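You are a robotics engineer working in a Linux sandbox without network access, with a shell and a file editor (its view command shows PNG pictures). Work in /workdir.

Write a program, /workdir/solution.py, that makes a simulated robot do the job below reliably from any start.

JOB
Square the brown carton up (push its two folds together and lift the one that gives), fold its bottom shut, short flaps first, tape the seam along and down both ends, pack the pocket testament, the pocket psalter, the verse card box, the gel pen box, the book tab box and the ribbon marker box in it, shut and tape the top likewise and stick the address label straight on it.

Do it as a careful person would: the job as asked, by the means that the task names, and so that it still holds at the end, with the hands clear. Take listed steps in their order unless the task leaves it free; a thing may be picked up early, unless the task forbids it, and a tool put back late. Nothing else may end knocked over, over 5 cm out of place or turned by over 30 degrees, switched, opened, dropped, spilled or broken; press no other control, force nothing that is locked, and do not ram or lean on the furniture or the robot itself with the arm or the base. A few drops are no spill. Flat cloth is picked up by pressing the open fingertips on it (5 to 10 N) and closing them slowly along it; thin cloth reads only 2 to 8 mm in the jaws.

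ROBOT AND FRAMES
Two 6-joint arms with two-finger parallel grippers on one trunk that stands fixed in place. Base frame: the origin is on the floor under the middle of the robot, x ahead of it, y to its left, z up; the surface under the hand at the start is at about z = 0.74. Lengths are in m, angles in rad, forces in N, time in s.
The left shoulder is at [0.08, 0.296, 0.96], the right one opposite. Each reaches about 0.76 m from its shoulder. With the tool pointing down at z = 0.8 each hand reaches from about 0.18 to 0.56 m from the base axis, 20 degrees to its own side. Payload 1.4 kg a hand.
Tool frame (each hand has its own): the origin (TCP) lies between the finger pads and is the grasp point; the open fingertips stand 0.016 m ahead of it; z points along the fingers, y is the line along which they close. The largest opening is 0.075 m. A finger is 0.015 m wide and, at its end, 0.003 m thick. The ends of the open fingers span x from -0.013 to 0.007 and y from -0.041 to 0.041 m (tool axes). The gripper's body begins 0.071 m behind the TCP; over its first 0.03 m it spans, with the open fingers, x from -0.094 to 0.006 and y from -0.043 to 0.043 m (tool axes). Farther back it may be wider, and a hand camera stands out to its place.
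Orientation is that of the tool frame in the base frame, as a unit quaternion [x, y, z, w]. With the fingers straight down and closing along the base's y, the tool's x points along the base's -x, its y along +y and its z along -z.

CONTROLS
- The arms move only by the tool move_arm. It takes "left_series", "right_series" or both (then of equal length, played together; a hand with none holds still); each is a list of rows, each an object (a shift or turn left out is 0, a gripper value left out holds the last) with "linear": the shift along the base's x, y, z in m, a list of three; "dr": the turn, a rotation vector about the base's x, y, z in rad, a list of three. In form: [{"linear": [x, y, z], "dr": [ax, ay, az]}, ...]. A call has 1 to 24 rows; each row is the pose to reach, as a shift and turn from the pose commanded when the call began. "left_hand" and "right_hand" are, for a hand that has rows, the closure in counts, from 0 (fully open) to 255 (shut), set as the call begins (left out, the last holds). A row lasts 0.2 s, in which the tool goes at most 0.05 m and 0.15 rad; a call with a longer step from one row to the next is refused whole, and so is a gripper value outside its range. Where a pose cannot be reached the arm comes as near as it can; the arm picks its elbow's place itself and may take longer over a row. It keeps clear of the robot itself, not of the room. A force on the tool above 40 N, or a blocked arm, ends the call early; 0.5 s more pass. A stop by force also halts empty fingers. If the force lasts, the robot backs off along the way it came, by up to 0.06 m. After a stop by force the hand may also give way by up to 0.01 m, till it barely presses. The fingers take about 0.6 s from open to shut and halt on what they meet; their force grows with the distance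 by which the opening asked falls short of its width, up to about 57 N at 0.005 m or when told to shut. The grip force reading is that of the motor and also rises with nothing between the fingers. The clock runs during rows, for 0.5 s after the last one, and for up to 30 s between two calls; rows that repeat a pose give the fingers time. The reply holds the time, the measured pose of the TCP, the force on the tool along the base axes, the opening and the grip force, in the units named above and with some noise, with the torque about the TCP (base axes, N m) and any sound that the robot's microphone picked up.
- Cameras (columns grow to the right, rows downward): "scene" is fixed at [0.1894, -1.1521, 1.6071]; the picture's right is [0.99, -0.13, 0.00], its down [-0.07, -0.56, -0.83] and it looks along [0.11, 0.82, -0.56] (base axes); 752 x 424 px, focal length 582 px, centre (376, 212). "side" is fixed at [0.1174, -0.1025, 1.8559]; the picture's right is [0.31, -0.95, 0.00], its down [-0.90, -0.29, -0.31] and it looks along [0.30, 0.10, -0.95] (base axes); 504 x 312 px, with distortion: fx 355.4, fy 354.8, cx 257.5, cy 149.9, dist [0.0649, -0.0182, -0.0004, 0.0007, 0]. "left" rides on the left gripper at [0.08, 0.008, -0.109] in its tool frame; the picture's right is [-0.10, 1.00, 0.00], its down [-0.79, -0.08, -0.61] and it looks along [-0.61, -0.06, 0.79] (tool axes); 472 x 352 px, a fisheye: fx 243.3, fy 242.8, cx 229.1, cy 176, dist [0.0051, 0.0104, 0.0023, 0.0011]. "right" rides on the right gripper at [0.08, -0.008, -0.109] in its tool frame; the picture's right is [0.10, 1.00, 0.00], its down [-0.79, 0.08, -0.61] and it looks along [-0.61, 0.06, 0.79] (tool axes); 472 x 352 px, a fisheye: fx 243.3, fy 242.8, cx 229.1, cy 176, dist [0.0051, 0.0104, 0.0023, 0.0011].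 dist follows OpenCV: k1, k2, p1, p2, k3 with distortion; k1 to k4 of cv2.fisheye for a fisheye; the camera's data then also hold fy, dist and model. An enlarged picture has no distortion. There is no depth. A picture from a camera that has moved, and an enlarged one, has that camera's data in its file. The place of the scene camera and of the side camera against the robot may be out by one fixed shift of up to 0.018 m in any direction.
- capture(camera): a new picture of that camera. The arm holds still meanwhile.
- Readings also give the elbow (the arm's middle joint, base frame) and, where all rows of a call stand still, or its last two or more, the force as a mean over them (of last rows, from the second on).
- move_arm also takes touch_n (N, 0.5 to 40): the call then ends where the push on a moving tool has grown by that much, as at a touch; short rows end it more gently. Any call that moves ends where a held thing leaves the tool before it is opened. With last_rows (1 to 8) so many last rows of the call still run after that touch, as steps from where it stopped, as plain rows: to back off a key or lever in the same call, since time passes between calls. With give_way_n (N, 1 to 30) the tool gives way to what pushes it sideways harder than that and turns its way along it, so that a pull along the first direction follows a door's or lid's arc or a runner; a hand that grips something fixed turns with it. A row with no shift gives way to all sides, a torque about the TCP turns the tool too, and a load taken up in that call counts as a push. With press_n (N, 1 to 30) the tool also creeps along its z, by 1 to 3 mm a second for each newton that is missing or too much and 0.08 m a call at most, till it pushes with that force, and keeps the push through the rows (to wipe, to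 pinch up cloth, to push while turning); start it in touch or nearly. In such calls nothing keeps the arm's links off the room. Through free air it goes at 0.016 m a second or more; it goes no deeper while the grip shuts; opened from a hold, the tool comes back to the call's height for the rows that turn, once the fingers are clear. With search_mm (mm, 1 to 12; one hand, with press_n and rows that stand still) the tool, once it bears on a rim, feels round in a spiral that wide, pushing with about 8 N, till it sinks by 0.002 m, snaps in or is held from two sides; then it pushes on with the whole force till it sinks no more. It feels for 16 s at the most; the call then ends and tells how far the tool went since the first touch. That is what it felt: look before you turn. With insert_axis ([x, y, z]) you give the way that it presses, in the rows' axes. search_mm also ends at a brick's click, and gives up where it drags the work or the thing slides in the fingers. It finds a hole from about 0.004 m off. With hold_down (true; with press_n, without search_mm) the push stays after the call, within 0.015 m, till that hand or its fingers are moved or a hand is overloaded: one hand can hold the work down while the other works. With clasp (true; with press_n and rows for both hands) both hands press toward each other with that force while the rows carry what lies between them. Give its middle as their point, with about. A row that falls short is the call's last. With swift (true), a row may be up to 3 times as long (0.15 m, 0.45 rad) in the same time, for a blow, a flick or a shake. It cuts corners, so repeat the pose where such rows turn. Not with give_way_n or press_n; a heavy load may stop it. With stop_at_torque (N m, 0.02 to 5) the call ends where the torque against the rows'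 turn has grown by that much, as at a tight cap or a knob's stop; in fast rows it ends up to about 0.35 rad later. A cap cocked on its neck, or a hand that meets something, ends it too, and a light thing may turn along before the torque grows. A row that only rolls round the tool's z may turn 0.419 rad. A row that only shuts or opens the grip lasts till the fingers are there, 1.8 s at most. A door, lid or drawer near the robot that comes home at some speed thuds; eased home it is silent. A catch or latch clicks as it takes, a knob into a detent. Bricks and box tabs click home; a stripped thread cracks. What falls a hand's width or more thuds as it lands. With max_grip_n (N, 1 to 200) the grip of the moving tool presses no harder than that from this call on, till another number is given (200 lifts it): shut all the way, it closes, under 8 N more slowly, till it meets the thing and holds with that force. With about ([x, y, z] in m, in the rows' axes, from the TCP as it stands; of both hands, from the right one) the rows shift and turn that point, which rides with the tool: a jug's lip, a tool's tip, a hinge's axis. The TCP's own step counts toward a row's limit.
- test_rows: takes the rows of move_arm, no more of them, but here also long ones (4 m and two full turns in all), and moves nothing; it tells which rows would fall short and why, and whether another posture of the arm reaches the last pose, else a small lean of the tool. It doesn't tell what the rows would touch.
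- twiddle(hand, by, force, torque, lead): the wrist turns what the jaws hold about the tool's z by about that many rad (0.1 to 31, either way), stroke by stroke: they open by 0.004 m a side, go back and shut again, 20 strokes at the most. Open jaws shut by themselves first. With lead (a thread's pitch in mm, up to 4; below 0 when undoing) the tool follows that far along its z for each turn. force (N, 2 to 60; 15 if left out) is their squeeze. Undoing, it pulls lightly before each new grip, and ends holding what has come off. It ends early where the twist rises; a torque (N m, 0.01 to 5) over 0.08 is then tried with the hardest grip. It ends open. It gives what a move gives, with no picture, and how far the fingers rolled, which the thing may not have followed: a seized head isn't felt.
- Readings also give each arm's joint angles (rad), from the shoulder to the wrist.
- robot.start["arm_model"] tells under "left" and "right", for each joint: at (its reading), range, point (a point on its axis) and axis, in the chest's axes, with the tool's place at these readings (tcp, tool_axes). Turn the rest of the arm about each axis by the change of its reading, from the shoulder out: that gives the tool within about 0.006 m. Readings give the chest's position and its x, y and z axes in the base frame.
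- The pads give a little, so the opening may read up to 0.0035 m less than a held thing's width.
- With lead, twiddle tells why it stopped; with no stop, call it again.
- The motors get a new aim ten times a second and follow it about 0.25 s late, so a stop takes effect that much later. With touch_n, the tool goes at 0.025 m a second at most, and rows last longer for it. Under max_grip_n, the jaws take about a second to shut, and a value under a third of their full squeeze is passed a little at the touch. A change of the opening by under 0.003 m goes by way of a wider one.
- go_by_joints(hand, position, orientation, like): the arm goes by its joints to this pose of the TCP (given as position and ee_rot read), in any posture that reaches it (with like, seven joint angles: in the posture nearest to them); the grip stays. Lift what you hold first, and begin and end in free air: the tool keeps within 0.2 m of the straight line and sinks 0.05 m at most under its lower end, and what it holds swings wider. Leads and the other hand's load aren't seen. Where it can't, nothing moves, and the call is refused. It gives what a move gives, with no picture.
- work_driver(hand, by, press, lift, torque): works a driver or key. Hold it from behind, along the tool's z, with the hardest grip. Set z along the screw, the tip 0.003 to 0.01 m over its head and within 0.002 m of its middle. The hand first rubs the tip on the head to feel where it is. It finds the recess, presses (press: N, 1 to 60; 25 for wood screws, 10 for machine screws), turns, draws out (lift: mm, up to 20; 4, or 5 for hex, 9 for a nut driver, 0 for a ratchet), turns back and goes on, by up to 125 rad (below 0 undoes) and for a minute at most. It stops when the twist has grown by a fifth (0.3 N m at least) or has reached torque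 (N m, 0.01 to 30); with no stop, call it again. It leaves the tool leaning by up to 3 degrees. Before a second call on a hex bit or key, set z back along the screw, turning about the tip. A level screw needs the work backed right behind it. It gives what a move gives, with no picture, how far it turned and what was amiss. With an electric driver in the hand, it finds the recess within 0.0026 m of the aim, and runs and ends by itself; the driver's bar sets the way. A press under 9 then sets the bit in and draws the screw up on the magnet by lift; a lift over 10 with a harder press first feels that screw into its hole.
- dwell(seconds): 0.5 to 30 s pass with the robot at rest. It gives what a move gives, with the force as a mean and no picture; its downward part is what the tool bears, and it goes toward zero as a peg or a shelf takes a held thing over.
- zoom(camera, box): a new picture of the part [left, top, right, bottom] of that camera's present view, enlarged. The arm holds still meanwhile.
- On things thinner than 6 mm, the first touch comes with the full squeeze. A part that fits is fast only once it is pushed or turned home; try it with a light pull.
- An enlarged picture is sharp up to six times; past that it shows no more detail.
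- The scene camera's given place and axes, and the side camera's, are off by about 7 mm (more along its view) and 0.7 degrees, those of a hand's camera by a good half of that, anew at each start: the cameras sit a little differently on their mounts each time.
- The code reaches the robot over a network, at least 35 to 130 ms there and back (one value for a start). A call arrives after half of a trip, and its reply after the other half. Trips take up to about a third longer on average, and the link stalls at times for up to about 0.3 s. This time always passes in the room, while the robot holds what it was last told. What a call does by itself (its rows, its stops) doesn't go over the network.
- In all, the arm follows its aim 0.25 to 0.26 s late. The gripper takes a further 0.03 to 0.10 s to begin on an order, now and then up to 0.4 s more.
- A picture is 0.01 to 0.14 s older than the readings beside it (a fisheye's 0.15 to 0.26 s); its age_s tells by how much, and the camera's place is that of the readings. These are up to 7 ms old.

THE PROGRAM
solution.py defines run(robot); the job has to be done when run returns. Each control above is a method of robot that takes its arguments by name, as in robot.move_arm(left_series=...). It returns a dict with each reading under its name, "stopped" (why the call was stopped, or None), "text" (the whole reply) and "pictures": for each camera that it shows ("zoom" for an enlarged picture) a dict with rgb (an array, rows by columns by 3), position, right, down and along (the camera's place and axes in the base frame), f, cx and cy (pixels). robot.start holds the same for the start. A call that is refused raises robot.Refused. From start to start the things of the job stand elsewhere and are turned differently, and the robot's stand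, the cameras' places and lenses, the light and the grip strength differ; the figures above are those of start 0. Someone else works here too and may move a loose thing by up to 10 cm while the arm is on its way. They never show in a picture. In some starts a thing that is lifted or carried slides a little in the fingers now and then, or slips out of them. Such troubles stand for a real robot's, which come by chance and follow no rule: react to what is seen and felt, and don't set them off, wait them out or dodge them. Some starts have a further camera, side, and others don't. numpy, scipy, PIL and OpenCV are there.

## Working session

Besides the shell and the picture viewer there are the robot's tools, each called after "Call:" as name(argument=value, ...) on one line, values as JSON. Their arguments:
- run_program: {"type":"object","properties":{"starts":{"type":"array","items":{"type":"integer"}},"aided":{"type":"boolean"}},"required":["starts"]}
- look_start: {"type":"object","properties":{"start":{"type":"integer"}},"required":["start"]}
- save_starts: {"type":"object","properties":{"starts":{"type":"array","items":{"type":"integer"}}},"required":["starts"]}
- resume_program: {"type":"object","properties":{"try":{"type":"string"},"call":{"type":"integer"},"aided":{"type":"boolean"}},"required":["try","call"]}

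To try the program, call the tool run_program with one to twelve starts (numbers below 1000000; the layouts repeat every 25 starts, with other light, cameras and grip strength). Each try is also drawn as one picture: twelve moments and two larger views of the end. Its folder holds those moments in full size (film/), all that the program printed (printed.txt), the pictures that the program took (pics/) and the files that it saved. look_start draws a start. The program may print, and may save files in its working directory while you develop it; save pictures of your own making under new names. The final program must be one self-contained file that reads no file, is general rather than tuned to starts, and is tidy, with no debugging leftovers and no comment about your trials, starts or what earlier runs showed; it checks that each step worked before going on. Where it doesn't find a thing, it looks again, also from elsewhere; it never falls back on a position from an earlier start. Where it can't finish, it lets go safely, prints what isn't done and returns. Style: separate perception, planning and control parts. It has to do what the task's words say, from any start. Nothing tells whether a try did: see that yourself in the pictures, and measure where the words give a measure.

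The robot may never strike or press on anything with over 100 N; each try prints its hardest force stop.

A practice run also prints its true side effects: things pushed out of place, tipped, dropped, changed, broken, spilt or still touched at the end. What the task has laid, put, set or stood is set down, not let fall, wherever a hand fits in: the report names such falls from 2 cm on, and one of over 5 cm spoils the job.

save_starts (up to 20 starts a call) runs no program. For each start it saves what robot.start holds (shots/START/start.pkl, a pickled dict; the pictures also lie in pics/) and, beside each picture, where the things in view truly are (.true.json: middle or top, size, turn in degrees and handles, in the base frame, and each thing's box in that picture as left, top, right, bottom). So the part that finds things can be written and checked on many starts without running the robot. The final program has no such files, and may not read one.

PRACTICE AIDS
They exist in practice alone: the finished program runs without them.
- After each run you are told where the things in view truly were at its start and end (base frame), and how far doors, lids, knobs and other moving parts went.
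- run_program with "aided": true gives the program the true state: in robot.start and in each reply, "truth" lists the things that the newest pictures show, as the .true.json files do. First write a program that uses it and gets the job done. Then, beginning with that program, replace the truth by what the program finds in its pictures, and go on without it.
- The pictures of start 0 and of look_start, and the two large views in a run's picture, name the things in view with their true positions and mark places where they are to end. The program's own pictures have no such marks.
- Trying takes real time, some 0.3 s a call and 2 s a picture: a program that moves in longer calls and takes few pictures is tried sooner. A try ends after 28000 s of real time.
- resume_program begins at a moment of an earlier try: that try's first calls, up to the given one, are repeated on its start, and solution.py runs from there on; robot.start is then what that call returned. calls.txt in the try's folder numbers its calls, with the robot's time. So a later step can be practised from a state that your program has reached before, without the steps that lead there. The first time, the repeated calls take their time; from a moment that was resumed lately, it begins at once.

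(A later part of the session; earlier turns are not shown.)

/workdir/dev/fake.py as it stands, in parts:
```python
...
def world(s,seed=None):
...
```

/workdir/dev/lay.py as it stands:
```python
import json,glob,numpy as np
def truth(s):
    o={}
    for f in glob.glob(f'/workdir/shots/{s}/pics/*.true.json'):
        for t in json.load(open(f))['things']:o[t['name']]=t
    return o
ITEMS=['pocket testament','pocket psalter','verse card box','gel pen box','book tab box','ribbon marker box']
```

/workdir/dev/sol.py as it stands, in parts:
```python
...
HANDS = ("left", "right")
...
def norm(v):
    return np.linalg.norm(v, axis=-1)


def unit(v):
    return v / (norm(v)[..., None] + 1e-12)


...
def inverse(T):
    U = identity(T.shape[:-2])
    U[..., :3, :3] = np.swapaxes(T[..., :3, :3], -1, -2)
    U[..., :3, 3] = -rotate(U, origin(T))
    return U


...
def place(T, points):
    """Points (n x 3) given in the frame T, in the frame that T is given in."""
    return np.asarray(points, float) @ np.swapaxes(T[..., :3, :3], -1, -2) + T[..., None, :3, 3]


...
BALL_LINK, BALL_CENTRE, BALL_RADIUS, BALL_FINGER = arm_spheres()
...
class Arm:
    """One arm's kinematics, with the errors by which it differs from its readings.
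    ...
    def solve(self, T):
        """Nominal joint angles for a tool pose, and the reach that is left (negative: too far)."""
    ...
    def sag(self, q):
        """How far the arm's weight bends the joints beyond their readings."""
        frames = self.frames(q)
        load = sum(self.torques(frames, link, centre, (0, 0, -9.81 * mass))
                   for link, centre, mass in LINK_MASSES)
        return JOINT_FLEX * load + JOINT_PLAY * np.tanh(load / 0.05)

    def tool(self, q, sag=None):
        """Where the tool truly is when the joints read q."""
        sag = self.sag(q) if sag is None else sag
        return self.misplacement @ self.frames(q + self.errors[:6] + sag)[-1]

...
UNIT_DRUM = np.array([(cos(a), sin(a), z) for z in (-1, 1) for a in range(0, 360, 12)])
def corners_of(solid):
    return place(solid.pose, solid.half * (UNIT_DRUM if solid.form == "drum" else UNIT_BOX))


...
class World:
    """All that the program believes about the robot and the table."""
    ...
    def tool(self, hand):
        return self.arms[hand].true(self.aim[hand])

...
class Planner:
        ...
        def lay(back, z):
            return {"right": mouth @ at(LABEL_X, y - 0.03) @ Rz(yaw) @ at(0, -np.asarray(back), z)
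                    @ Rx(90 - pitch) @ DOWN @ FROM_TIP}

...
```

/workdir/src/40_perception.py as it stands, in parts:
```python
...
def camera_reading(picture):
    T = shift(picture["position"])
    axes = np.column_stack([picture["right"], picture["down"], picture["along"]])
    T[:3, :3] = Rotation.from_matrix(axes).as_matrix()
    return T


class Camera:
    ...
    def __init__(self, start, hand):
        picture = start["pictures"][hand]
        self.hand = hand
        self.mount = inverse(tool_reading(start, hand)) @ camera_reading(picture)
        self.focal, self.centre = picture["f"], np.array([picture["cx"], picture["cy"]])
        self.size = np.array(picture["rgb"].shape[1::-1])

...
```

Call:
run_program(starts=[28,8,9,11,41,23], aided=true)

```text
start 28: the program ran to its end; ended at 125 s after 80 calls; force stops 0; side effects: none; picture: runs/064_start28/film.png
truly, at the start (base frame, m): brown carton middle [0.32, -0.058, 0.742], turned -87.0 degrees; pocket testament middle [0.248, 0.171, 0.752], turned 7.0 degrees; brown carton inside top [0.276, -0.06, 0.818], turned -87.0 degrees; pocket psalter middle [0.243, 0.303, 0.749], turned -29.0 degrees; verse card box middle [0.373, 0.131, 0.752], turned -111.0 degrees; gel pen box middle [0.478, 0.249, 0.751], turned -177.0 degrees; book tab box middle [0.366, 0.241, 0.75], turned 45.0 degrees; ribbon marker box middle [0.595, 0.188, 0.75], turned 12.0 degrees; address label middle [0.255, -0.53, 0.815], turned -88.0 degrees; brown carton left bottom flap middle [0.233, -0.028, 0.748], turned to 0.0 degrees (shut 90.0, open 0.0); brown carton front bottom flap middle [0.232, -0.063, 0.742], turned to 0.0 degrees (shut 90.0, open 0.0); brown carton left wall middle [0.318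, -0.023, 0.748], turned to 2.0 degrees (shut 90.0, open 0.0); brown carton back bottom flap middle [0.24, -0.212, 0.751], turned to 0.0 degrees (shut 90.0, open 0.0); brown carton back wall middle [0.329, -0.207, 0.751], turned to 178.0 degrees (shut 90.0, open 0.0); brown carton left top flap middle [0.403, -0.018, 0.748], turned to 0.0 degrees (shut 90.0, open 0.0); brown carton front top flap middle [0.409, -0.052, 0.742], turned to 0.0 degrees (shut 90.0, open 0.0)
truly, at the end (base frame, m): brown carton middle [0.32, -0.058, 0.742], turned -87.0 degrees; pocket testament middle [0.248, 0.171, 0.752], turned 7.0 degrees; brown carton inside top [0.276, -0.06, 0.818], turned -87.0 degrees; pocket psalter middle [0.243, 0.303, 0.749], turned -29.0 degrees; verse card box middle [0.373, 0.131, 0.752], turned -111.0 degrees; gel pen box middle [0.478, 0.249, 0.751], turned -177.0 degrees; book tab box middle [0.366, 0.241, 0.75], turned 45.0 degrees; ribbon marker box middle [0.595, 0.188, 0.75], turned 12.0 degrees; address label middle [0.255, -0.53, 0.815], turned -88.0 degrees; label feeder middle [0.288, -0.529, 0.777], turned -88.0 degrees; red tape gun middle [0.356, -0.388, 0.769], turned 1.0 degrees; short wall panel middle [0.327, -0.733, 0.783], turned -90.0 degrees; long wall panel middle [0.362, -0.733, 0.783], turned -90.0 degrees; end wall panel middle [0.397, -0.733, 0.783], turned -90.0 degrees; brown carton left top flap middle [0.403, -0.018, 0.748], turned to 0.0 degrees (shut 90.0, open 0.0); short wall panel middle [0.432, -0.733, 0.783], turned -90.0 degrees
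truly, parts that move: brown carton left bottom flap turns from 90 (shut) to 0 (open) degrees: 0 at the start, 0 to 0 on the way, 0 at the end; brown carton front bottom flap turns from 90 (shut) to 0 (open) degrees: 0 at the start, 0 to 0 on the way, 0 at the end; brown carton left wall turns from 90 (shut) to 0 (open) degrees: 2 at the start, 2 to 2 on the way, 2 at the end; brown carton back bottom flap turns from 90 (shut) to 0 (open) degrees: 0 at the start, 0 to 0 on the way, 0 at the end; brown carton back wall turns from 90 (shut) to 0 (open) degrees: 178 at the start, 178 to 178 on the way, 178 at the end; brown carton left top flap turns from 90 (shut) to 0 (open) degrees: 0 at the start, 0 to 0 on the way, 0 at the end; brown carton front top flap turns from 90 (shut) to 0 (open) degrees: 0 at the start, 0 to 0 on the way, 0 at the end; brown carton back top flap turns from 90 (shut) to 0 (open) degrees: 0 at the start, 0 to 0 on the way, 0 at the end

start 8: the program ran to its end; ended at 124 s after 80 calls; force stops 0; side effects: none; picture: runs/064_start8/film.png
truly, at the start (base frame, m): brown carton middle [0.386, 0.007, 0.742], turned -101.0 degrees; pocket testament middle [0.216, 0.15, 0.752], turned 24.0 degrees; brown carton inside top [0.342, 0.016, 0.818], turned -101.0 degrees; pocket psalter middle [0.214, 0.289, 0.749], turned 116.0 degrees; verse card box middle [0.366, 0.183, 0.752], turned -115.0 degrees; gel pen box middle [0.45, 0.288, 0.751], turned 112.0 degrees; book tab box middle [0.309, 0.285, 0.75], turned 5.0 degrees; ribbon marker box middle [0.578, 0.187, 0.75], turned 78.0 degrees; address label middle [0.405, -0.535, 0.815], turned -84.0 degrees; brown carton back bottom flap middle [0.269, -0.123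, 0.751], turned to 0.0 degrees (shut 90.0, open 0.0); brown carton front bottom flap middle [0.299, 0.024, 0.742], turned to 0.0 degrees (shut 90.0, open 0.0); brown carton back wall middle [0.357, -0.14, 0.751], turned to 178.0 degrees (shut 90.0, open 0.0); brown carton left bottom flap middle [0.31, 0.058, 0.748], turned to 0.0 degrees (shut 90.0, open 0.0); brown carton right wall middle [0.35, -0.175, 0.744], turned to 2.0 degrees (shut 90.0, open 0.0); brown carton left wall middle [0.393, 0.041, 0.748], turned to 2.0 degrees (shut 90.0, open 0.0); brown carton back top flap middle [0.444, -0.158, 0.751], turned to 0.0 degrees (shut 90.0, open 0.0)
truly, at the end (base frame, m): brown carton middle [0.386, 0.007, 0.742], turned -101.0 degrees; pocket testament middle [0.216, 0.15, 0.752], turned 24.0 degrees; brown carton inside top [0.342, 0.016, 0.818], turned -101.0 degrees; pocket psalter middle [0.214, 0.289, 0.749], turned 116.0 degrees; verse card box middle [0.366, 0.183, 0.752], turned -115.0 degrees; gel pen box middle [0.45, 0.288, 0.751], turned 112.0 degrees; book tab box middle [0.309, 0.285, 0.75], turned 5.0 degrees; ribbon marker box middle [0.578, 0.187, 0.75], turned 78.0 degrees; address label middle [0.405, -0.535, 0.815], turned -84.0 degrees; label feeder middle [0.438, -0.532, 0.777], turned -84.0 degrees; brown carton left top flap middle [0.476, 0.024, 0.748], turned to 0.0 degrees (shut 90.0, open 0.0); brown carton left wall middle [0.393, 0.041, 0.748], turned to 2.0 degrees (shut 90.0, open 0.0); red tape gun middle [0.348, -0.374, 0.769], turned -3.0 degrees; brown carton front top flap middle [0.473, -0.011, 0.742], turned to 0.0 degrees (shut 90.0, open 0.0); brown carton left bottom flap middle [0.31, 0.058, 0.748], turned to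 0.0 degrees (shut 90.0, open 0.0); short wall panel middle [0.327, -0.733, 0.783], turned -90.0 degrees
truly, parts that move: brown carton back bottom flap turns from 90 (shut) to 0 (open) degrees: 0 at the start, 0 to 0 on the way, 0 at the end; brown carton front bottom flap turns from 90 (shut) to 0 (open) degrees: 0 at the start, 0 to 0 on the way, 0 at the end; brown carton back wall turns from 90 (shut) to 0 (open) degrees: 178 at the start, 178 to 178 on the way, 178 at the end; brown carton left bottom flap turns from 90 (shut) to 0 (open) degrees: 0 at the start, 0 to 0 on the way, 0 at the end; brown carton right wall turns from 90 (shut) to 0 (open) degrees: 2 at the start, 2 to 2 on the way, 2 at the end; brown carton left wall turns from 90 (shut) to 0 (open) degrees: 2 at the start, 2 to 2 on the way, 2 at the end; brown carton back top flap turns from 90 (shut) to 0 (open) degrees: 0 at the start, 0 to 0 on the way, 0 at the end; brown carton right top flap turns from 90 (shut) to 0 (open) degrees: -0 at the start, -0 to -0 on the way, -0 at the end

start 9: the program ran to its end; ended at 126 s after 81 calls; force stops 0; side effects: none; picture: runs/064_start9/film.png
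truly, at the start (base frame, m): brown carton middle [0.437, -0.03, 0.742], turned -90.0 degrees; pocket testament middle [0.347, 0.155, 0.752], turned -87.0 degrees; brown carton inside top [0.392, -0.03, 0.818], turned -90.0 degrees; pocket psalter middle [0.396, 0.263, 0.749], turned -89.0 degrees; verse card box middle [0.469, 0.155, 0.752], turned -92.0 degrees; gel pen box middle [0.616, 0.302, 0.751], turned 99.0 degrees; book tab box middle [0.522, 0.223, 0.75], turned 103.0 degrees; ribbon marker box middle [0.612, 0.196, 0.75], turned 160.0 degrees; address label middle [0.385, -0.525, 0.815], turned -90.0 degrees; brown carton back bottom flap middle [0.348, -0.18, 0.751], turned to 0.0 degrees (shut 90.0, open 0.0); brown carton front bottom flap middle [0.348, -0.03, 0.742], turned to 0.0 degrees (shut 90.0, open 0.0); brown carton back wall middle [0.437, -0.18, 0.751], turned to 178.0 degrees (shut 90.0, open 0.0); brown carton left bottom flap middle [0.352, 0.005, 0.748], turned to 0.0 degrees (shut 90.0, open 0.0); brown carton left wall middle [0.437, 0.005, 0.748], turned to 2.0 degrees (shut 90.0, open 0.0); brown carton back top flap middle [0.526, -0.18, 0.751], turned to 0.0 degrees (shut 90.0, open 0.0); brown carton front top flap middle [0.526, -0.03, 0.742], turned to 0.0 degrees (shut 90.0, open 0.0)
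truly, at the end (base frame, m): brown carton middle [0.437, -0.03, 0.742], turned -90.0 degrees; pocket testament middle [0.347, 0.155, 0.752], turned -87.0 degrees; brown carton inside top [0.392, -0.03, 0.818], turned -90.0 degrees; pocket psalter middle [0.396, 0.263, 0.749], turned -89.0 degrees; verse card box middle [0.469, 0.155, 0.752], turned -92.0 degrees; gel pen box middle [0.616, 0.302, 0.751], turned 99.0 degrees; book tab box middle [0.522, 0.223, 0.75], turned 103.0 degrees; ribbon marker box middle [0.612, 0.196, 0.75], turned 160.0 degrees; address label middle [0.385, -0.525, 0.815], turned -90.0 degrees; label feeder middle [0.418, -0.525, 0.777], turned -90.0 degrees; brown carton left top flap middle [0.522, 0.005, 0.748], turned to 0.0 degrees (shut 90.0, open 0.0); brown carton left wall middle [0.437, 0.005, 0.748], turned to 2.0 degrees (shut 90.0, open 0.0); brown carton front top flap middle [0.526, -0.03, 0.742], turned to 0.0 degrees (shut 90.0, open 0.0); red tape gun middle [0.476, -0.382, 0.769], turned 3.0 degrees; brown carton left bottom flap middle [0.352, 0.005, 0.748], turned to 0.0 degrees (shut 90.0, open 0.0); short wall panel middle [0.427, -0.733, 0.783], turned -90.0 degrees
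truly, parts that move: brown carton back bottom flap turns from 90 (shut) to 0 (open) degrees: 0 at the start, 0 to 0 on the way, 0 at the end; brown carton front bottom flap turns from 90 (shut) to 0 (open) degrees: 0 at the start, 0 to 0 on the way, 0 at the end; brown carton back wall turns from 90 (shut) to 0 (open) degrees: 178 at the start, 178 to 178 on the way, 178 at the end; brown carton left bottom flap turns from 90 (shut) to 0 (open) degrees: 0 at the start, 0 to 0 on the way, 0 at the end; brown carton left wall turns from 90 (shut) to 0 (open) degrees: 2 at the start, 2 to 2 on the way, 2 at the end; brown carton back top flap turns from 90 (shut) to 0 (open) degrees: 0 at the start, 0 to 0 on the way, 0 at the end; brown carton front top flap turns from 90 (shut) to 0 (open) degrees: 0 at the start, 0 to 0 on the way, 0 at the end; brown carton right bottom flap turns from 90 (shut) to 0 (open) degrees: -0 at the start, -0 to -0 on the way, -0 at the end

start 11: the program ran to its end; ended at 128 s after 80 calls; force stops 0; side effects: none; picture: runs/064_start11/film.png
truly, at the start (base frame, m): brown carton middle [0.487, 0.12, 0.742], turned -90.0 degrees; pocket testament middle [0.4, 0.324, 0.752], turned 95.0 degrees; brown carton inside top [0.442, 0.12, 0.818], turned -90.0 degrees; pocket psalter middle [0.359, 0.419, 0.749], turned -61.0 degrees; verse card box middle [0.519, 0.305, 0.752], turned -92.0 degrees; gel pen box middle [0.66, 0.439, 0.751], turned 104.0 degrees; book tab box middle [0.534, 0.433, 0.75], turned -29.0 degrees; ribbon marker box middle [0.699, 0.314, 0.75], turned -58.0 degrees; address label middle [0.435, -0.375, 0.815], turned -90.0 degrees; brown carton back bottom flap middle [0.398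, -0.03, 0.751], turned to 0.0 degrees (shut 90.0, open 0.0); brown carton front bottom flap middle [0.398, 0.12, 0.742], turned to 0.0 degrees (shut 90.0, open 0.0); brown carton left bottom flap middle [0.402, 0.155, 0.748], turned to 0.0 degrees (shut 90.0, open 0.0); brown carton back wall middle [0.487, -0.03, 0.751], turned to 178.0 degrees (shut 90.0, open 0.0); brown carton left wall middle [0.487, 0.155, 0.748], turned to 2.0 degrees (shut 90.0, open 0.0); brown carton back top flap middle [0.576, -0.03, 0.751], turned to 0.0 degrees (shut 90.0, open 0.0); brown carton front top flap middle [0.576, 0.12, 0.742], turned to 0.0 degrees (shut 90.0, open 0.0)
truly, at the end (base frame, m): brown carton middle [0.487, 0.12, 0.742], turned -90.0 degrees; pocket testament middle [0.4, 0.324, 0.752], turned 95.0 degrees; brown carton inside top [0.442, 0.12, 0.818], turned -90.0 degrees; pocket psalter middle [0.359, 0.419, 0.749], turned -61.0 degrees; verse card box middle [0.519, 0.305, 0.752], turned -92.0 degrees; gel pen box middle [0.66, 0.439, 0.751], turned 104.0 degrees; book tab box middle [0.534, 0.433, 0.75], turned -29.0 degrees; ribbon marker box middle [0.699, 0.314, 0.75], turned -58.0 degrees; address label middle [0.435, -0.375, 0.815], turned -90.0 degrees; label feeder middle [0.468, -0.375, 0.777], turned -90.0 degrees; red tape gun middle [0.526, -0.232, 0.769], turned 3.0 degrees; short wall panel middle [0.477, -0.583, 0.783], turned -90.0 degrees; long wall panel middle [0.512, -0.583, 0.783], turned -90.0 degrees; end wall panel middle [0.547, -0.583, 0.783], turned -90.0 degrees; short wall panel middle [0.582, -0.583, 0.783], turned -90.0 degrees; brown carton left wall middle [0.487, 0.155, 0.748], turned to 2.0 degrees (shut 90.0, open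 0.0)
truly, parts that move: brown carton back bottom flap turns from 90 (shut) to 0 (open) degrees: 0 at the start, 0 to 0 on the way, 0 at the end; brown carton front bottom flap turns from 90 (shut) to 0 (open) degrees: 0 at the start, 0 to 0 on the way, 0 at the end; brown carton left bottom flap turns from 90 (shut) to 0 (open) degrees: 0 at the start, 0 to 0 on the way, 0 at the end; brown carton back wall turns from 90 (shut) to 0 (open) degrees: 178 at the start, 178 to 178 on the way, 178 at the end; brown carton left wall turns from 90 (shut) to 0 (open) degrees: 2 at the start, 2 to 2 on the way, 2 at the end; brown carton back top flap turns from 90 (shut) to 0 (open) degrees: 0 at the start, 0 to 0 on the way, 0 at the end; brown carton front top flap turns from 90 (shut) to 0 (open) degrees: 0 at the start, 0 to 0 on the way, 0 at the end; brown carton right bottom flap turns from 90 (shut) to 0 (open) degrees: -0 at the start, -0 to -0 on the way, -0 at the end

start 41: the program ran to its end; ended at 122 s after 80 calls; force stops 0; side effects: none; picture: runs/064_start41/film.png
truly, at the start (base frame, m): pocket testament middle [0.394, 0.157, 0.752], turned -72.0 degrees; brown carton inside top [0.443, -0.031, 0.818], turned -74.0 degrees; pocket psalter middle [0.376, 0.296, 0.749], turned -94.0 degrees; verse card box middle [0.52, 0.205, 0.752], turned -95.0 degrees; gel pen box middle [0.694, 0.162, 0.751], turned 91.0 degrees; book tab box middle [0.487, 0.297, 0.75], turned 67.0 degrees; ribbon marker box middle [0.752, 0.254, 0.75], turned 134.0 degrees; address label middle [0.503, -0.534, 0.815], turned -90.0 degrees; brown carton front bottom flap middle [0.4, -0.043, 0.742], turned to 0.1 degrees (shut 90.0, open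 0.0); brown carton left bottom flap middle [0.394, -0.008, 0.748], turned to 0.0 degrees (shut 90.0, open 0.0); brown carton back bottom flap middle [0.441, -0.187, 0.751], turned to 0.0 degrees (shut 90.0, open 0.0); brown carton left wall middle [0.476, 0.015, 0.748], turned to 2.0 degrees (shut 90.0, open 0.0); brown carton back wall middle [0.527, -0.163, 0.751], turned to 178.0 degrees (shut 90.0, open 0.0); brown carton left top flap middle [0.557, 0.039, 0.748], turned to 0.0 degrees (shut 90.0, open 0.0); brown carton front top flap middle [0.571, 0.006, 0.742], turned to 0.0 degrees (shut 90.0, open 0.0); brown carton back top flap middle [0.612, -0.138, 0.751], turned to -0.1 degrees (shut 90.0, open 0.0)
truly, at the end (base frame, m): pocket testament middle [0.394, 0.157, 0.752], turned -72.0 degrees; brown carton inside top [0.443, -0.031, 0.818], turned -74.0 degrees; pocket psalter middle [0.376, 0.296, 0.749], turned -94.0 degrees; verse card box middle [0.52, 0.205, 0.752], turned -95.0 degrees; gel pen box middle [0.694, 0.162, 0.751], turned 91.0 degrees; book tab box middle [0.487, 0.297, 0.75], turned 67.0 degrees; ribbon marker box middle [0.752, 0.254, 0.75], turned 134.0 degrees; address label middle [0.503, -0.534, 0.815], turned -90.0 degrees; label feeder middle [0.536, -0.534, 0.777], turned -90.0 degrees; brown carton left top flap middle [0.557, 0.039, 0.748], turned to 0.0 degrees (shut 90.0, open 0.0); red tape gun middle [0.483, -0.348, 0.769], turned -3.0 degrees; short wall panel middle [0.477, -0.733, 0.783], turned -90.0 degrees; long wall panel middle [0.512, -0.733, 0.783], turned -90.0 degrees; brown carton front top flap middle [0.571, 0.006, 0.742], turned to 0.0 degrees (shut 90.0, open 0.0); end wall panel middle [0.547, -0.733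, 0.783], turned -90.0 degrees; short wall panel middle [0.582, -0.733, 0.783], turned -90.0 degrees
truly, parts that move: brown carton front bottom flap turns from 90 (shut) to 0 (open) degrees: 0.1 at the start, 0.1 to 0.1 on the way, 0.1 at the end; brown carton left bottom flap turns from 90 (shut) to 0 (open) degrees: 0 at the start, 0 to 0 on the way, 0 at the end; brown carton back bottom flap turns from 90 (shut) to 0 (open) degrees: 0 at the start, 0 to 0 on the way, 0 at the end; brown carton left wall turns from 90 (shut) to 0 (open) degrees: 2 at the start, 2 to 2 on the way, 2 at the end; brown carton back wall turns from 90 (shut) to 0 (open) degrees: 178 at the start, 178 to 178 on the way, 178 at the end; brown carton left top flap turns from 90 (shut) to 0 (open) degrees: 0 at the start, 0 to 0 on the way, 0 at the end; brown carton front top flap turns from 90 (shut) to 0 (open) degrees: 0 at the start, 0 to 0 on the way, 0 at the end; brown carton back top flap turns from 90 (shut) to 0 (open) degrees: -0.1 at the start, -0.1 to -0.1 on the way, -0.1 at the end

start 23: the program ran to its end; ended at 129 s after 81 calls; force stops 0; side effects: none; picture: runs/064_start23/film.png
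truly, at the start (base frame, m): brown carton middle [0.387, -0.08, 0.742], turned -90.0 degrees; pocket testament middle [0.264, 0.099, 0.752], turned -75.0 degrees; brown carton inside top [0.342, -0.08, 0.818], turned -90.0 degrees; pocket psalter middle [0.284, 0.227, 0.749], turned -29.0 degrees; verse card box middle [0.403, 0.105, 0.752], turned 20.0 degrees; gel pen box middle [0.519, 0.145, 0.751], turned 179.0 degrees; book tab box middle [0.408, 0.26, 0.75], turned 53.0 degrees; ribbon marker box middle [0.622, 0.113, 0.75], turned 75.0 degrees; address label middle [0.335, -0.575, 0.815], turned -90.0 degrees; brown carton front bottom flap middle [0.298, -0.08, 0.742], turned to 0.0 degrees (shut 90.0, open 0.0); brown carton left bottom flap middle [0.302, -0.045, 0.748], turned to 0.0 degrees (shut 90.0, open 0.0); brown carton back bottom flap middle [0.298, -0.23, 0.751], turned to 0.0 degrees (shut 90.0, open 0.0); brown carton left wall middle [0.387, -0.045, 0.748], turned to 2.0 degrees (shut 90.0, open 0.0); brown carton back wall middle [0.387, -0.23, 0.751], turned to 178.0 degrees (shut 90.0, open 0.0); brown carton right bottom flap middle [0.302, -0.265, 0.744], turned to -0.0 degrees (shut 90.0, open 0.0); brown carton right wall middle [0.387, -0.265, 0.744], turned to 2.0 degrees (shut 90.0, open 0.0)
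truly, at the end (base frame, m): brown carton middle [0.387, -0.08, 0.742], turned -90.0 degrees; pocket testament middle [0.264, 0.099, 0.752], turned -75.0 degrees; brown carton inside top [0.342, -0.08, 0.818], turned -90.0 degrees; pocket psalter middle [0.284, 0.227, 0.749], turned -29.0 degrees; verse card box middle [0.403, 0.105, 0.752], turned 20.0 degrees; gel pen box middle [0.519, 0.145, 0.751], turned 179.0 degrees; book tab box middle [0.408, 0.26, 0.75], turned 53.0 degrees; ribbon marker box middle [0.622, 0.113, 0.75], turned 75.0 degrees; address label middle [0.335, -0.575, 0.815], turned -90.0 degrees; label feeder middle [0.368, -0.575, 0.777], turned -90.0 degrees; brown carton left top flap middle [0.472, -0.045, 0.748], turned to 0.0 degrees (shut 90.0, open 0.0); red tape gun middle [0.426, -0.432, 0.769], turned 3.0 degrees; short wall panel middle [0.377, -0.783, 0.783], turned -90.0 degrees; long wall panel middle [0.412, -0.783, 0.783], turned -90.0 degrees; brown carton left wall middle [0.387, -0.045, 0.748], turned to 2.0 degrees (shut 90.0, open 0.0); end wall panel middle [0.447, -0.783, 0.783], turned -90.0 degrees
truly, parts that move: brown carton front bottom flap turns from 90 (shut) to 0 (open) degrees: 0 at the start, 0 to 0 on the way, 0 at the end; brown carton left bottom flap turns from 90 (shut) to 0 (open) degrees: 0 at the start, 0 to 0 on the way, 0 at the end; brown carton back bottom flap turns from 90 (shut) to 0 (open) degrees: 0 at the start, 0 to 0 on the way, 0 at the end; brown carton left wall turns from 90 (shut) to 0 (open) degrees: 2 at the start, 2 to 2 on the way, 2 at the end; brown carton back wall turns from 90 (shut) to 0 (open) degrees: 178 at the start, 178 to 178 on the way, 178 at the end; brown carton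 right bottom flap turns from 90 (shut) to 0 (open) degrees: -0 at the start, -0 to -0 on the way, -0 at the end; brown carton right wall turns from 90 (shut) to 0 (open) degrees: 2 at the start, 2 to 2 on the way, 2 at the end; brown carton back top flap turns from 90 (shut) to 0 (open) degrees: 0 at the start, 0 to 0 on the way, 0 at the end
```

```bash
cd /workdir; for d in runs/06[4-9]*; do echo $d; cut -c1-170 $d/log.txt | grep -v '^==' | sed 's/  */ /g' | grep -E 'FAIL|look (-|0\.[0-5])'; done; du -sh runs; df -h . | tail -1
```

```text
runs/064_start11
runs/064_start23
runs/064_start28
runs/064_start41
runs/064_start8
runs/064_start9
944M	runs
/dev/vda        252G  2.6G   79G   4% /
```

```bash
cd /workdir; cat > /tmp/a.py <<'E'
from fake import *
import sys
rows=[]
for s,idx in((8,range(0,8)),(8,[8,9,10,11,12,22,23,24]),(41,[0,1,4,11,12,22,23,24]),(28,[0,1,4,11,12,22,23,24])):
    cams,D=pickle.load(open(f'/workdir/runs/064_start{s}/data.pkl','rb'))
    rows.append(np.hstack([cv2.resize(D[i]['pic']['rgb'][:,:,::-1],(236,236),interpolation=cv2.INTER_AREA) for i in idx]))
cv2.imwrite('/workdir/view/a.png',np.vstack(rows));print([round(d['pic']['f']) for d in D])
E
tools/py /tmp/a.py
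```

```text
[186, 186, 186, 208, 186, 244, 194, 194, 186, 194, 186, 249, 369, 186, 208, 186, 252, 186, 194, 186, 186, 186, 239, 239, 383, 383]
```

View /workdir/view/a.png

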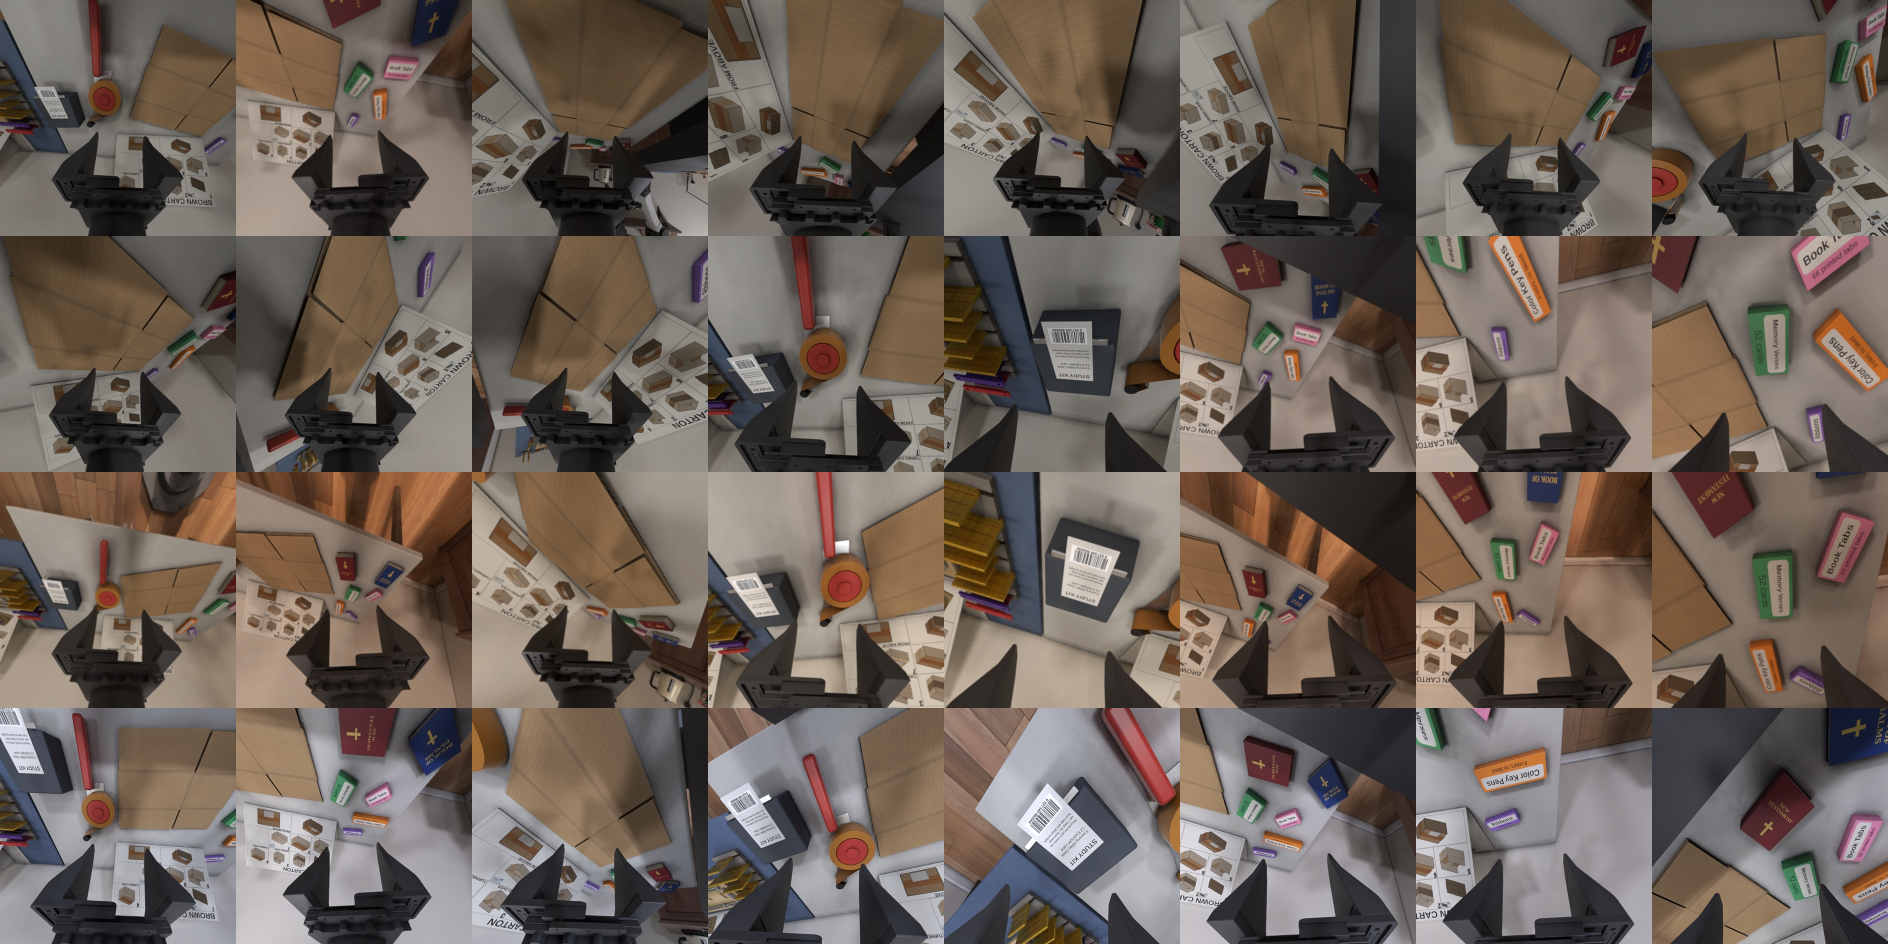

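```bash
cd /workdir; cat >> src/40_perception.py <<'E'

    def view(self, world, picture):
        view = View(world, self, picture)
        self.grey = view.grey
        return view


def grey_of(chroma, light, guess):
    """The colour cast: the chroma of the table, which is bluer than all the card and wood."""
    samples = chroma[light > np.median(light)][::7]
    if guess is None:
        warmth = samples.sum(1)
        guess = np.median(samples[warmth < np.percentile(warmth, 40)], 0)
    for reach in (0.15, 0.1, 0.07, 0.05):
        near = samples[norm(samples - guess) < reach]
        guess = near.mean(0) if len(near) > 200 else guess
    return guess


# Hue (degrees) and saturation ranges in the plane of log(red / green) and log(green / blue).
COLOURS = {"card": (42, 72, 0.24, 0.78), "tape": (45, 75, 0.8, 3.0), "brown": (42, 75, 0.24, 3.0),
           "red": (-15, 22, 0.5, 3.0), "orange": (40, 75, 0.75, 3.0), "maroon": (-22, 15, 0.5, 3.0),
           "pink": (-48, -18, 0.3, 3.0), "purple": (-100, -58, 0.35, 3.0),
           "blue": (-145, -105, 0.4, 3.0), "green": (125, 185, 0.35, 3.0)}


class View:
    """A picture: from where it was taken, its colours, and where the robot hides things in it."""

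    def __init__(self, world, camera, picture):
        arm = world.arms[camera.hand]
        self.hand, self.mount = camera.hand, camera.mount
        self.q = arm.solve(camera_reading(picture) @ inverse(camera.mount))[0]
        self.sag = arm.sag(self.q)
        self.pose = self.pose_on(arm)
        self.focal, self.centre = picture["f"], np.array([picture["cx"], picture["cy"]]) - 0.5
        self.rgb = cv2.GaussianBlur(picture["rgb"].astype(np.float32), (0, 0), 0.8)
        chroma, light = -np.diff(np.log(self.rgb + 4), axis=-1), self.rgb.mean(-1)
        self.grey = grey_of(chroma, light, camera.grey)
        self.chroma = chroma - self.grey
        self.rgb *= np.exp(np.cumsum(np.r_[0, self.grey])).astype(np.float32)
        self.light = light / np.median(light[(norm(self.chroma) < 0.1) & (light > np.median(light))])
        self.clear = 1 - self.robot_mask(world)
        self.shades = {}

    def pose_on(self, arm):
        return arm.tool(self.q, self.sag) @ self.mount @ arm.camera_twist

    def project(self, points, pose=None):
        local = place(inverse(self.pose if pose is None else pose), points)
        return self.centre + self.focal * local[..., :2] / np.maximum(local[..., 2:], 0.01)

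    def blank(self):
        return np.zeros(self.rgb.shape[:2], np.float32)

    def mask(self, solids):
        mask = self.blank()
        for solid in solids:
            hull = cv2.convexHull(np.int32(16 * self.project(corners_of(solid))))
            cv2.fillConvexPoly(mask, hull, 1.0, shift=4)
        return mask

    def robot_mask(self, world):
        mask = self.blank()
        for hand, arm in world.arms.items():
            balls = arm.balls(arm.solve(world.aim[hand])[0], world.opening[hand])
            radii = BALL_RADIUS + 0.003
            ahead = place(inverse(self.pose), balls)[:, 2] > radii + 0.015
            for link, finger in set(zip(BALL_LINK[ahead], BALL_FINGER[ahead])):
                part = ahead & (BALL_LINK == link) & (BALL_FINGER == finger)
                skin = balls[part, None] + radii[part, None, None] * unit(UNIT_DRUM[::3] * (1, 1, 0.4))
                cv2.fillConvexPoly(mask, cv2.convexHull(np.int32(self.project(skin.reshape(-1, 3)))), 1.0)
        return mask

    def shade(self, colour):
        """1 where the picture has that colour, else 0."""
        if colour not in self.shades:
            if colour == "white":
                found = (norm(self.chroma) < 0.15) & (self.light > 0.8)
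            else:
                first, last, least, most = COLOURS[colour]
                hue = np.degrees(np.arctan2(self.chroma[..., 1], self.chroma[..., 0]))
                saturation = norm(self.chroma)
                found = ((hue - first) % 360 < last - first) & (saturation > least) & (saturation < most)
            self.shades[colour] = found.astype(np.float32)
        return self.shades[colour]


def sample(image, pixels):
    """An image's values at pixels (rows x columns x 2); 0 outside it."""
    return cv2.remap(image, np.float32(np.clip(pixels, -9, 9999)), None, cv2.INTER_LINEAR)
E
sed -i 's/^        self.size = np.array(picture\["rgb"\].shape\[1::-1\])/&\n        self.grey = None/' src/40_perception.py
cat > dev/pv.py <<'E'
"""offline perception helpers"""
from fake import *
import glob
STARTS=(28,8,9,11,41,23)
def load(s,cal=False):
    cams,D=pickle.load(open(glob.glob(f'/workdir/runs/064_start{s}/data.pkl')[0],'rb'));w=World();T={**lay.truth(s%25),**D[-1]['truth']}
    if cal:w.arms={h:Arm(h,x) for h,x in pickle.load(open(f'/workdir/dev/cal{s}.pkl','rb')).items()}
    for c in cams.values():c.grey=None
    for d in D: w.aim=d['aim'];d['v']=cams[d['hand']].view(w,d['pic'])
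    return w,D,T
def tile(ims,n,size=None):
    ims=[cv2.resize(i,(size,size),interpolation=cv2.INTER_AREA) if size else i for i in ims];ims+=[ims[0]*0]*(-len(ims)%n)
    cv2.imwrite('/workdir/view/a.png',np.vstack([np.hstack(ims[i:i+n]) for i in range(0,len(ims),n)]))
def draw(v,solids=(),colour=None,pts=()):
    im=np.clip(v.rgb[:,:,::-1],0,255).astype(np.uint8).copy()
    for m,c in([(v.shade(colour),(255,255,0))] if colour else [])+[(v.clear,(255,0,255)),(v.mask(solids),(0,255,0))]:
        cv2.drawContours(im,cv2.findContours((m>.5).astype(np.uint8),cv2.RETR_LIST,cv2.CHAIN_APPROX_NONE)[0],-1,c,1)
    for p in pts:cv2.circle(im,tuple(np.round(p).astype(int)),1,(0,0,255),-1)
    return im
E
cat > /tmp/a.py <<'E'
from pv import *
ims=[]
for s in STARTS:
    w,D,T=load(s)
    for h in HANDS:
        g=np.array([d['v'].grey for d in D if d['hand']==h]);c=[]
        for d in D:
            if d['hand']==h and d['name']=='cal':
                v=d['v'];P=d['X']+np.random.uniform(-.06,.06,(60,3))*(1,1,0);c.append(sample(v.chroma.astype(np.float32),v.project(P)[None])[0])
        c=np.vstack(c);print(s,h,g[0],g.mean(0),g.std(0),np.percentile(np.degrees(np.arctan2(c[:,1],c[:,0])),[3,50,97]).round(),np.percentile(norm(c),[3,50,97]).round(2))
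    if s in(8,41,11):ims+=[draw(D[i]['v'],colour='card') for i in(1,9,17)]
tile(ims,3,440)
E
tools/py /tmp/a.py
```

```text
28 left [ 0.016 -0.027] [ 0.016 -0.02 ] [0.003 0.007] [54. 57. 59.] [0.3  0.32 0.33]
28 right [-0.005 -0.04 ] [-0.007 -0.044] [0.001 0.004] [53. 56. 58.] [0.31 0.33 0.35]
8 left [0.095 0.075] [0.088 0.073] [0.004 0.003] [53. 55. 56.] [0.3  0.32 0.33]
8 right [0.03  0.045] [0.031 0.047] [0.004 0.003] [53. 55. 57.] [0.3  0.32 0.34]
9 left [0.051 0.077] [0.05  0.082] [0.002 0.004] [54. 57. 60.] [0.31 0.33 0.36]
9 right [0.037 0.066] [0.034 0.064] [0.002 0.002] [54. 57. 59.] [0.31 0.33 0.35]
11 left [0.019 0.071] [0.006 0.061] [0.006 0.006] [53. 55. 57.] [0.29 0.31 0.35]
11 right [0.021 0.065] [0.019 0.064] [0.008 0.009] [54. 56. 58.] [0.3  0.32 0.37]
41 left [0.144 0.132] [0.139 0.127] [0.006 0.007] [53. 55. 57.] [0.3  0.32 0.35]
41 right [0.078 0.091] [0.077 0.093] [0.007 0.008] [52. 55. 57.] [0.13 0.32 0.34]
23 left [0.059 0.097] [0.069 0.107] [0.014 0.015] [51. 53. 55.] [0.31 0.36 0.38]
23 right [0.097 0.096] [0.1   0.102] [0.007 0.007] [52. 54. 56.] [0.33 0.36 0.39]
```

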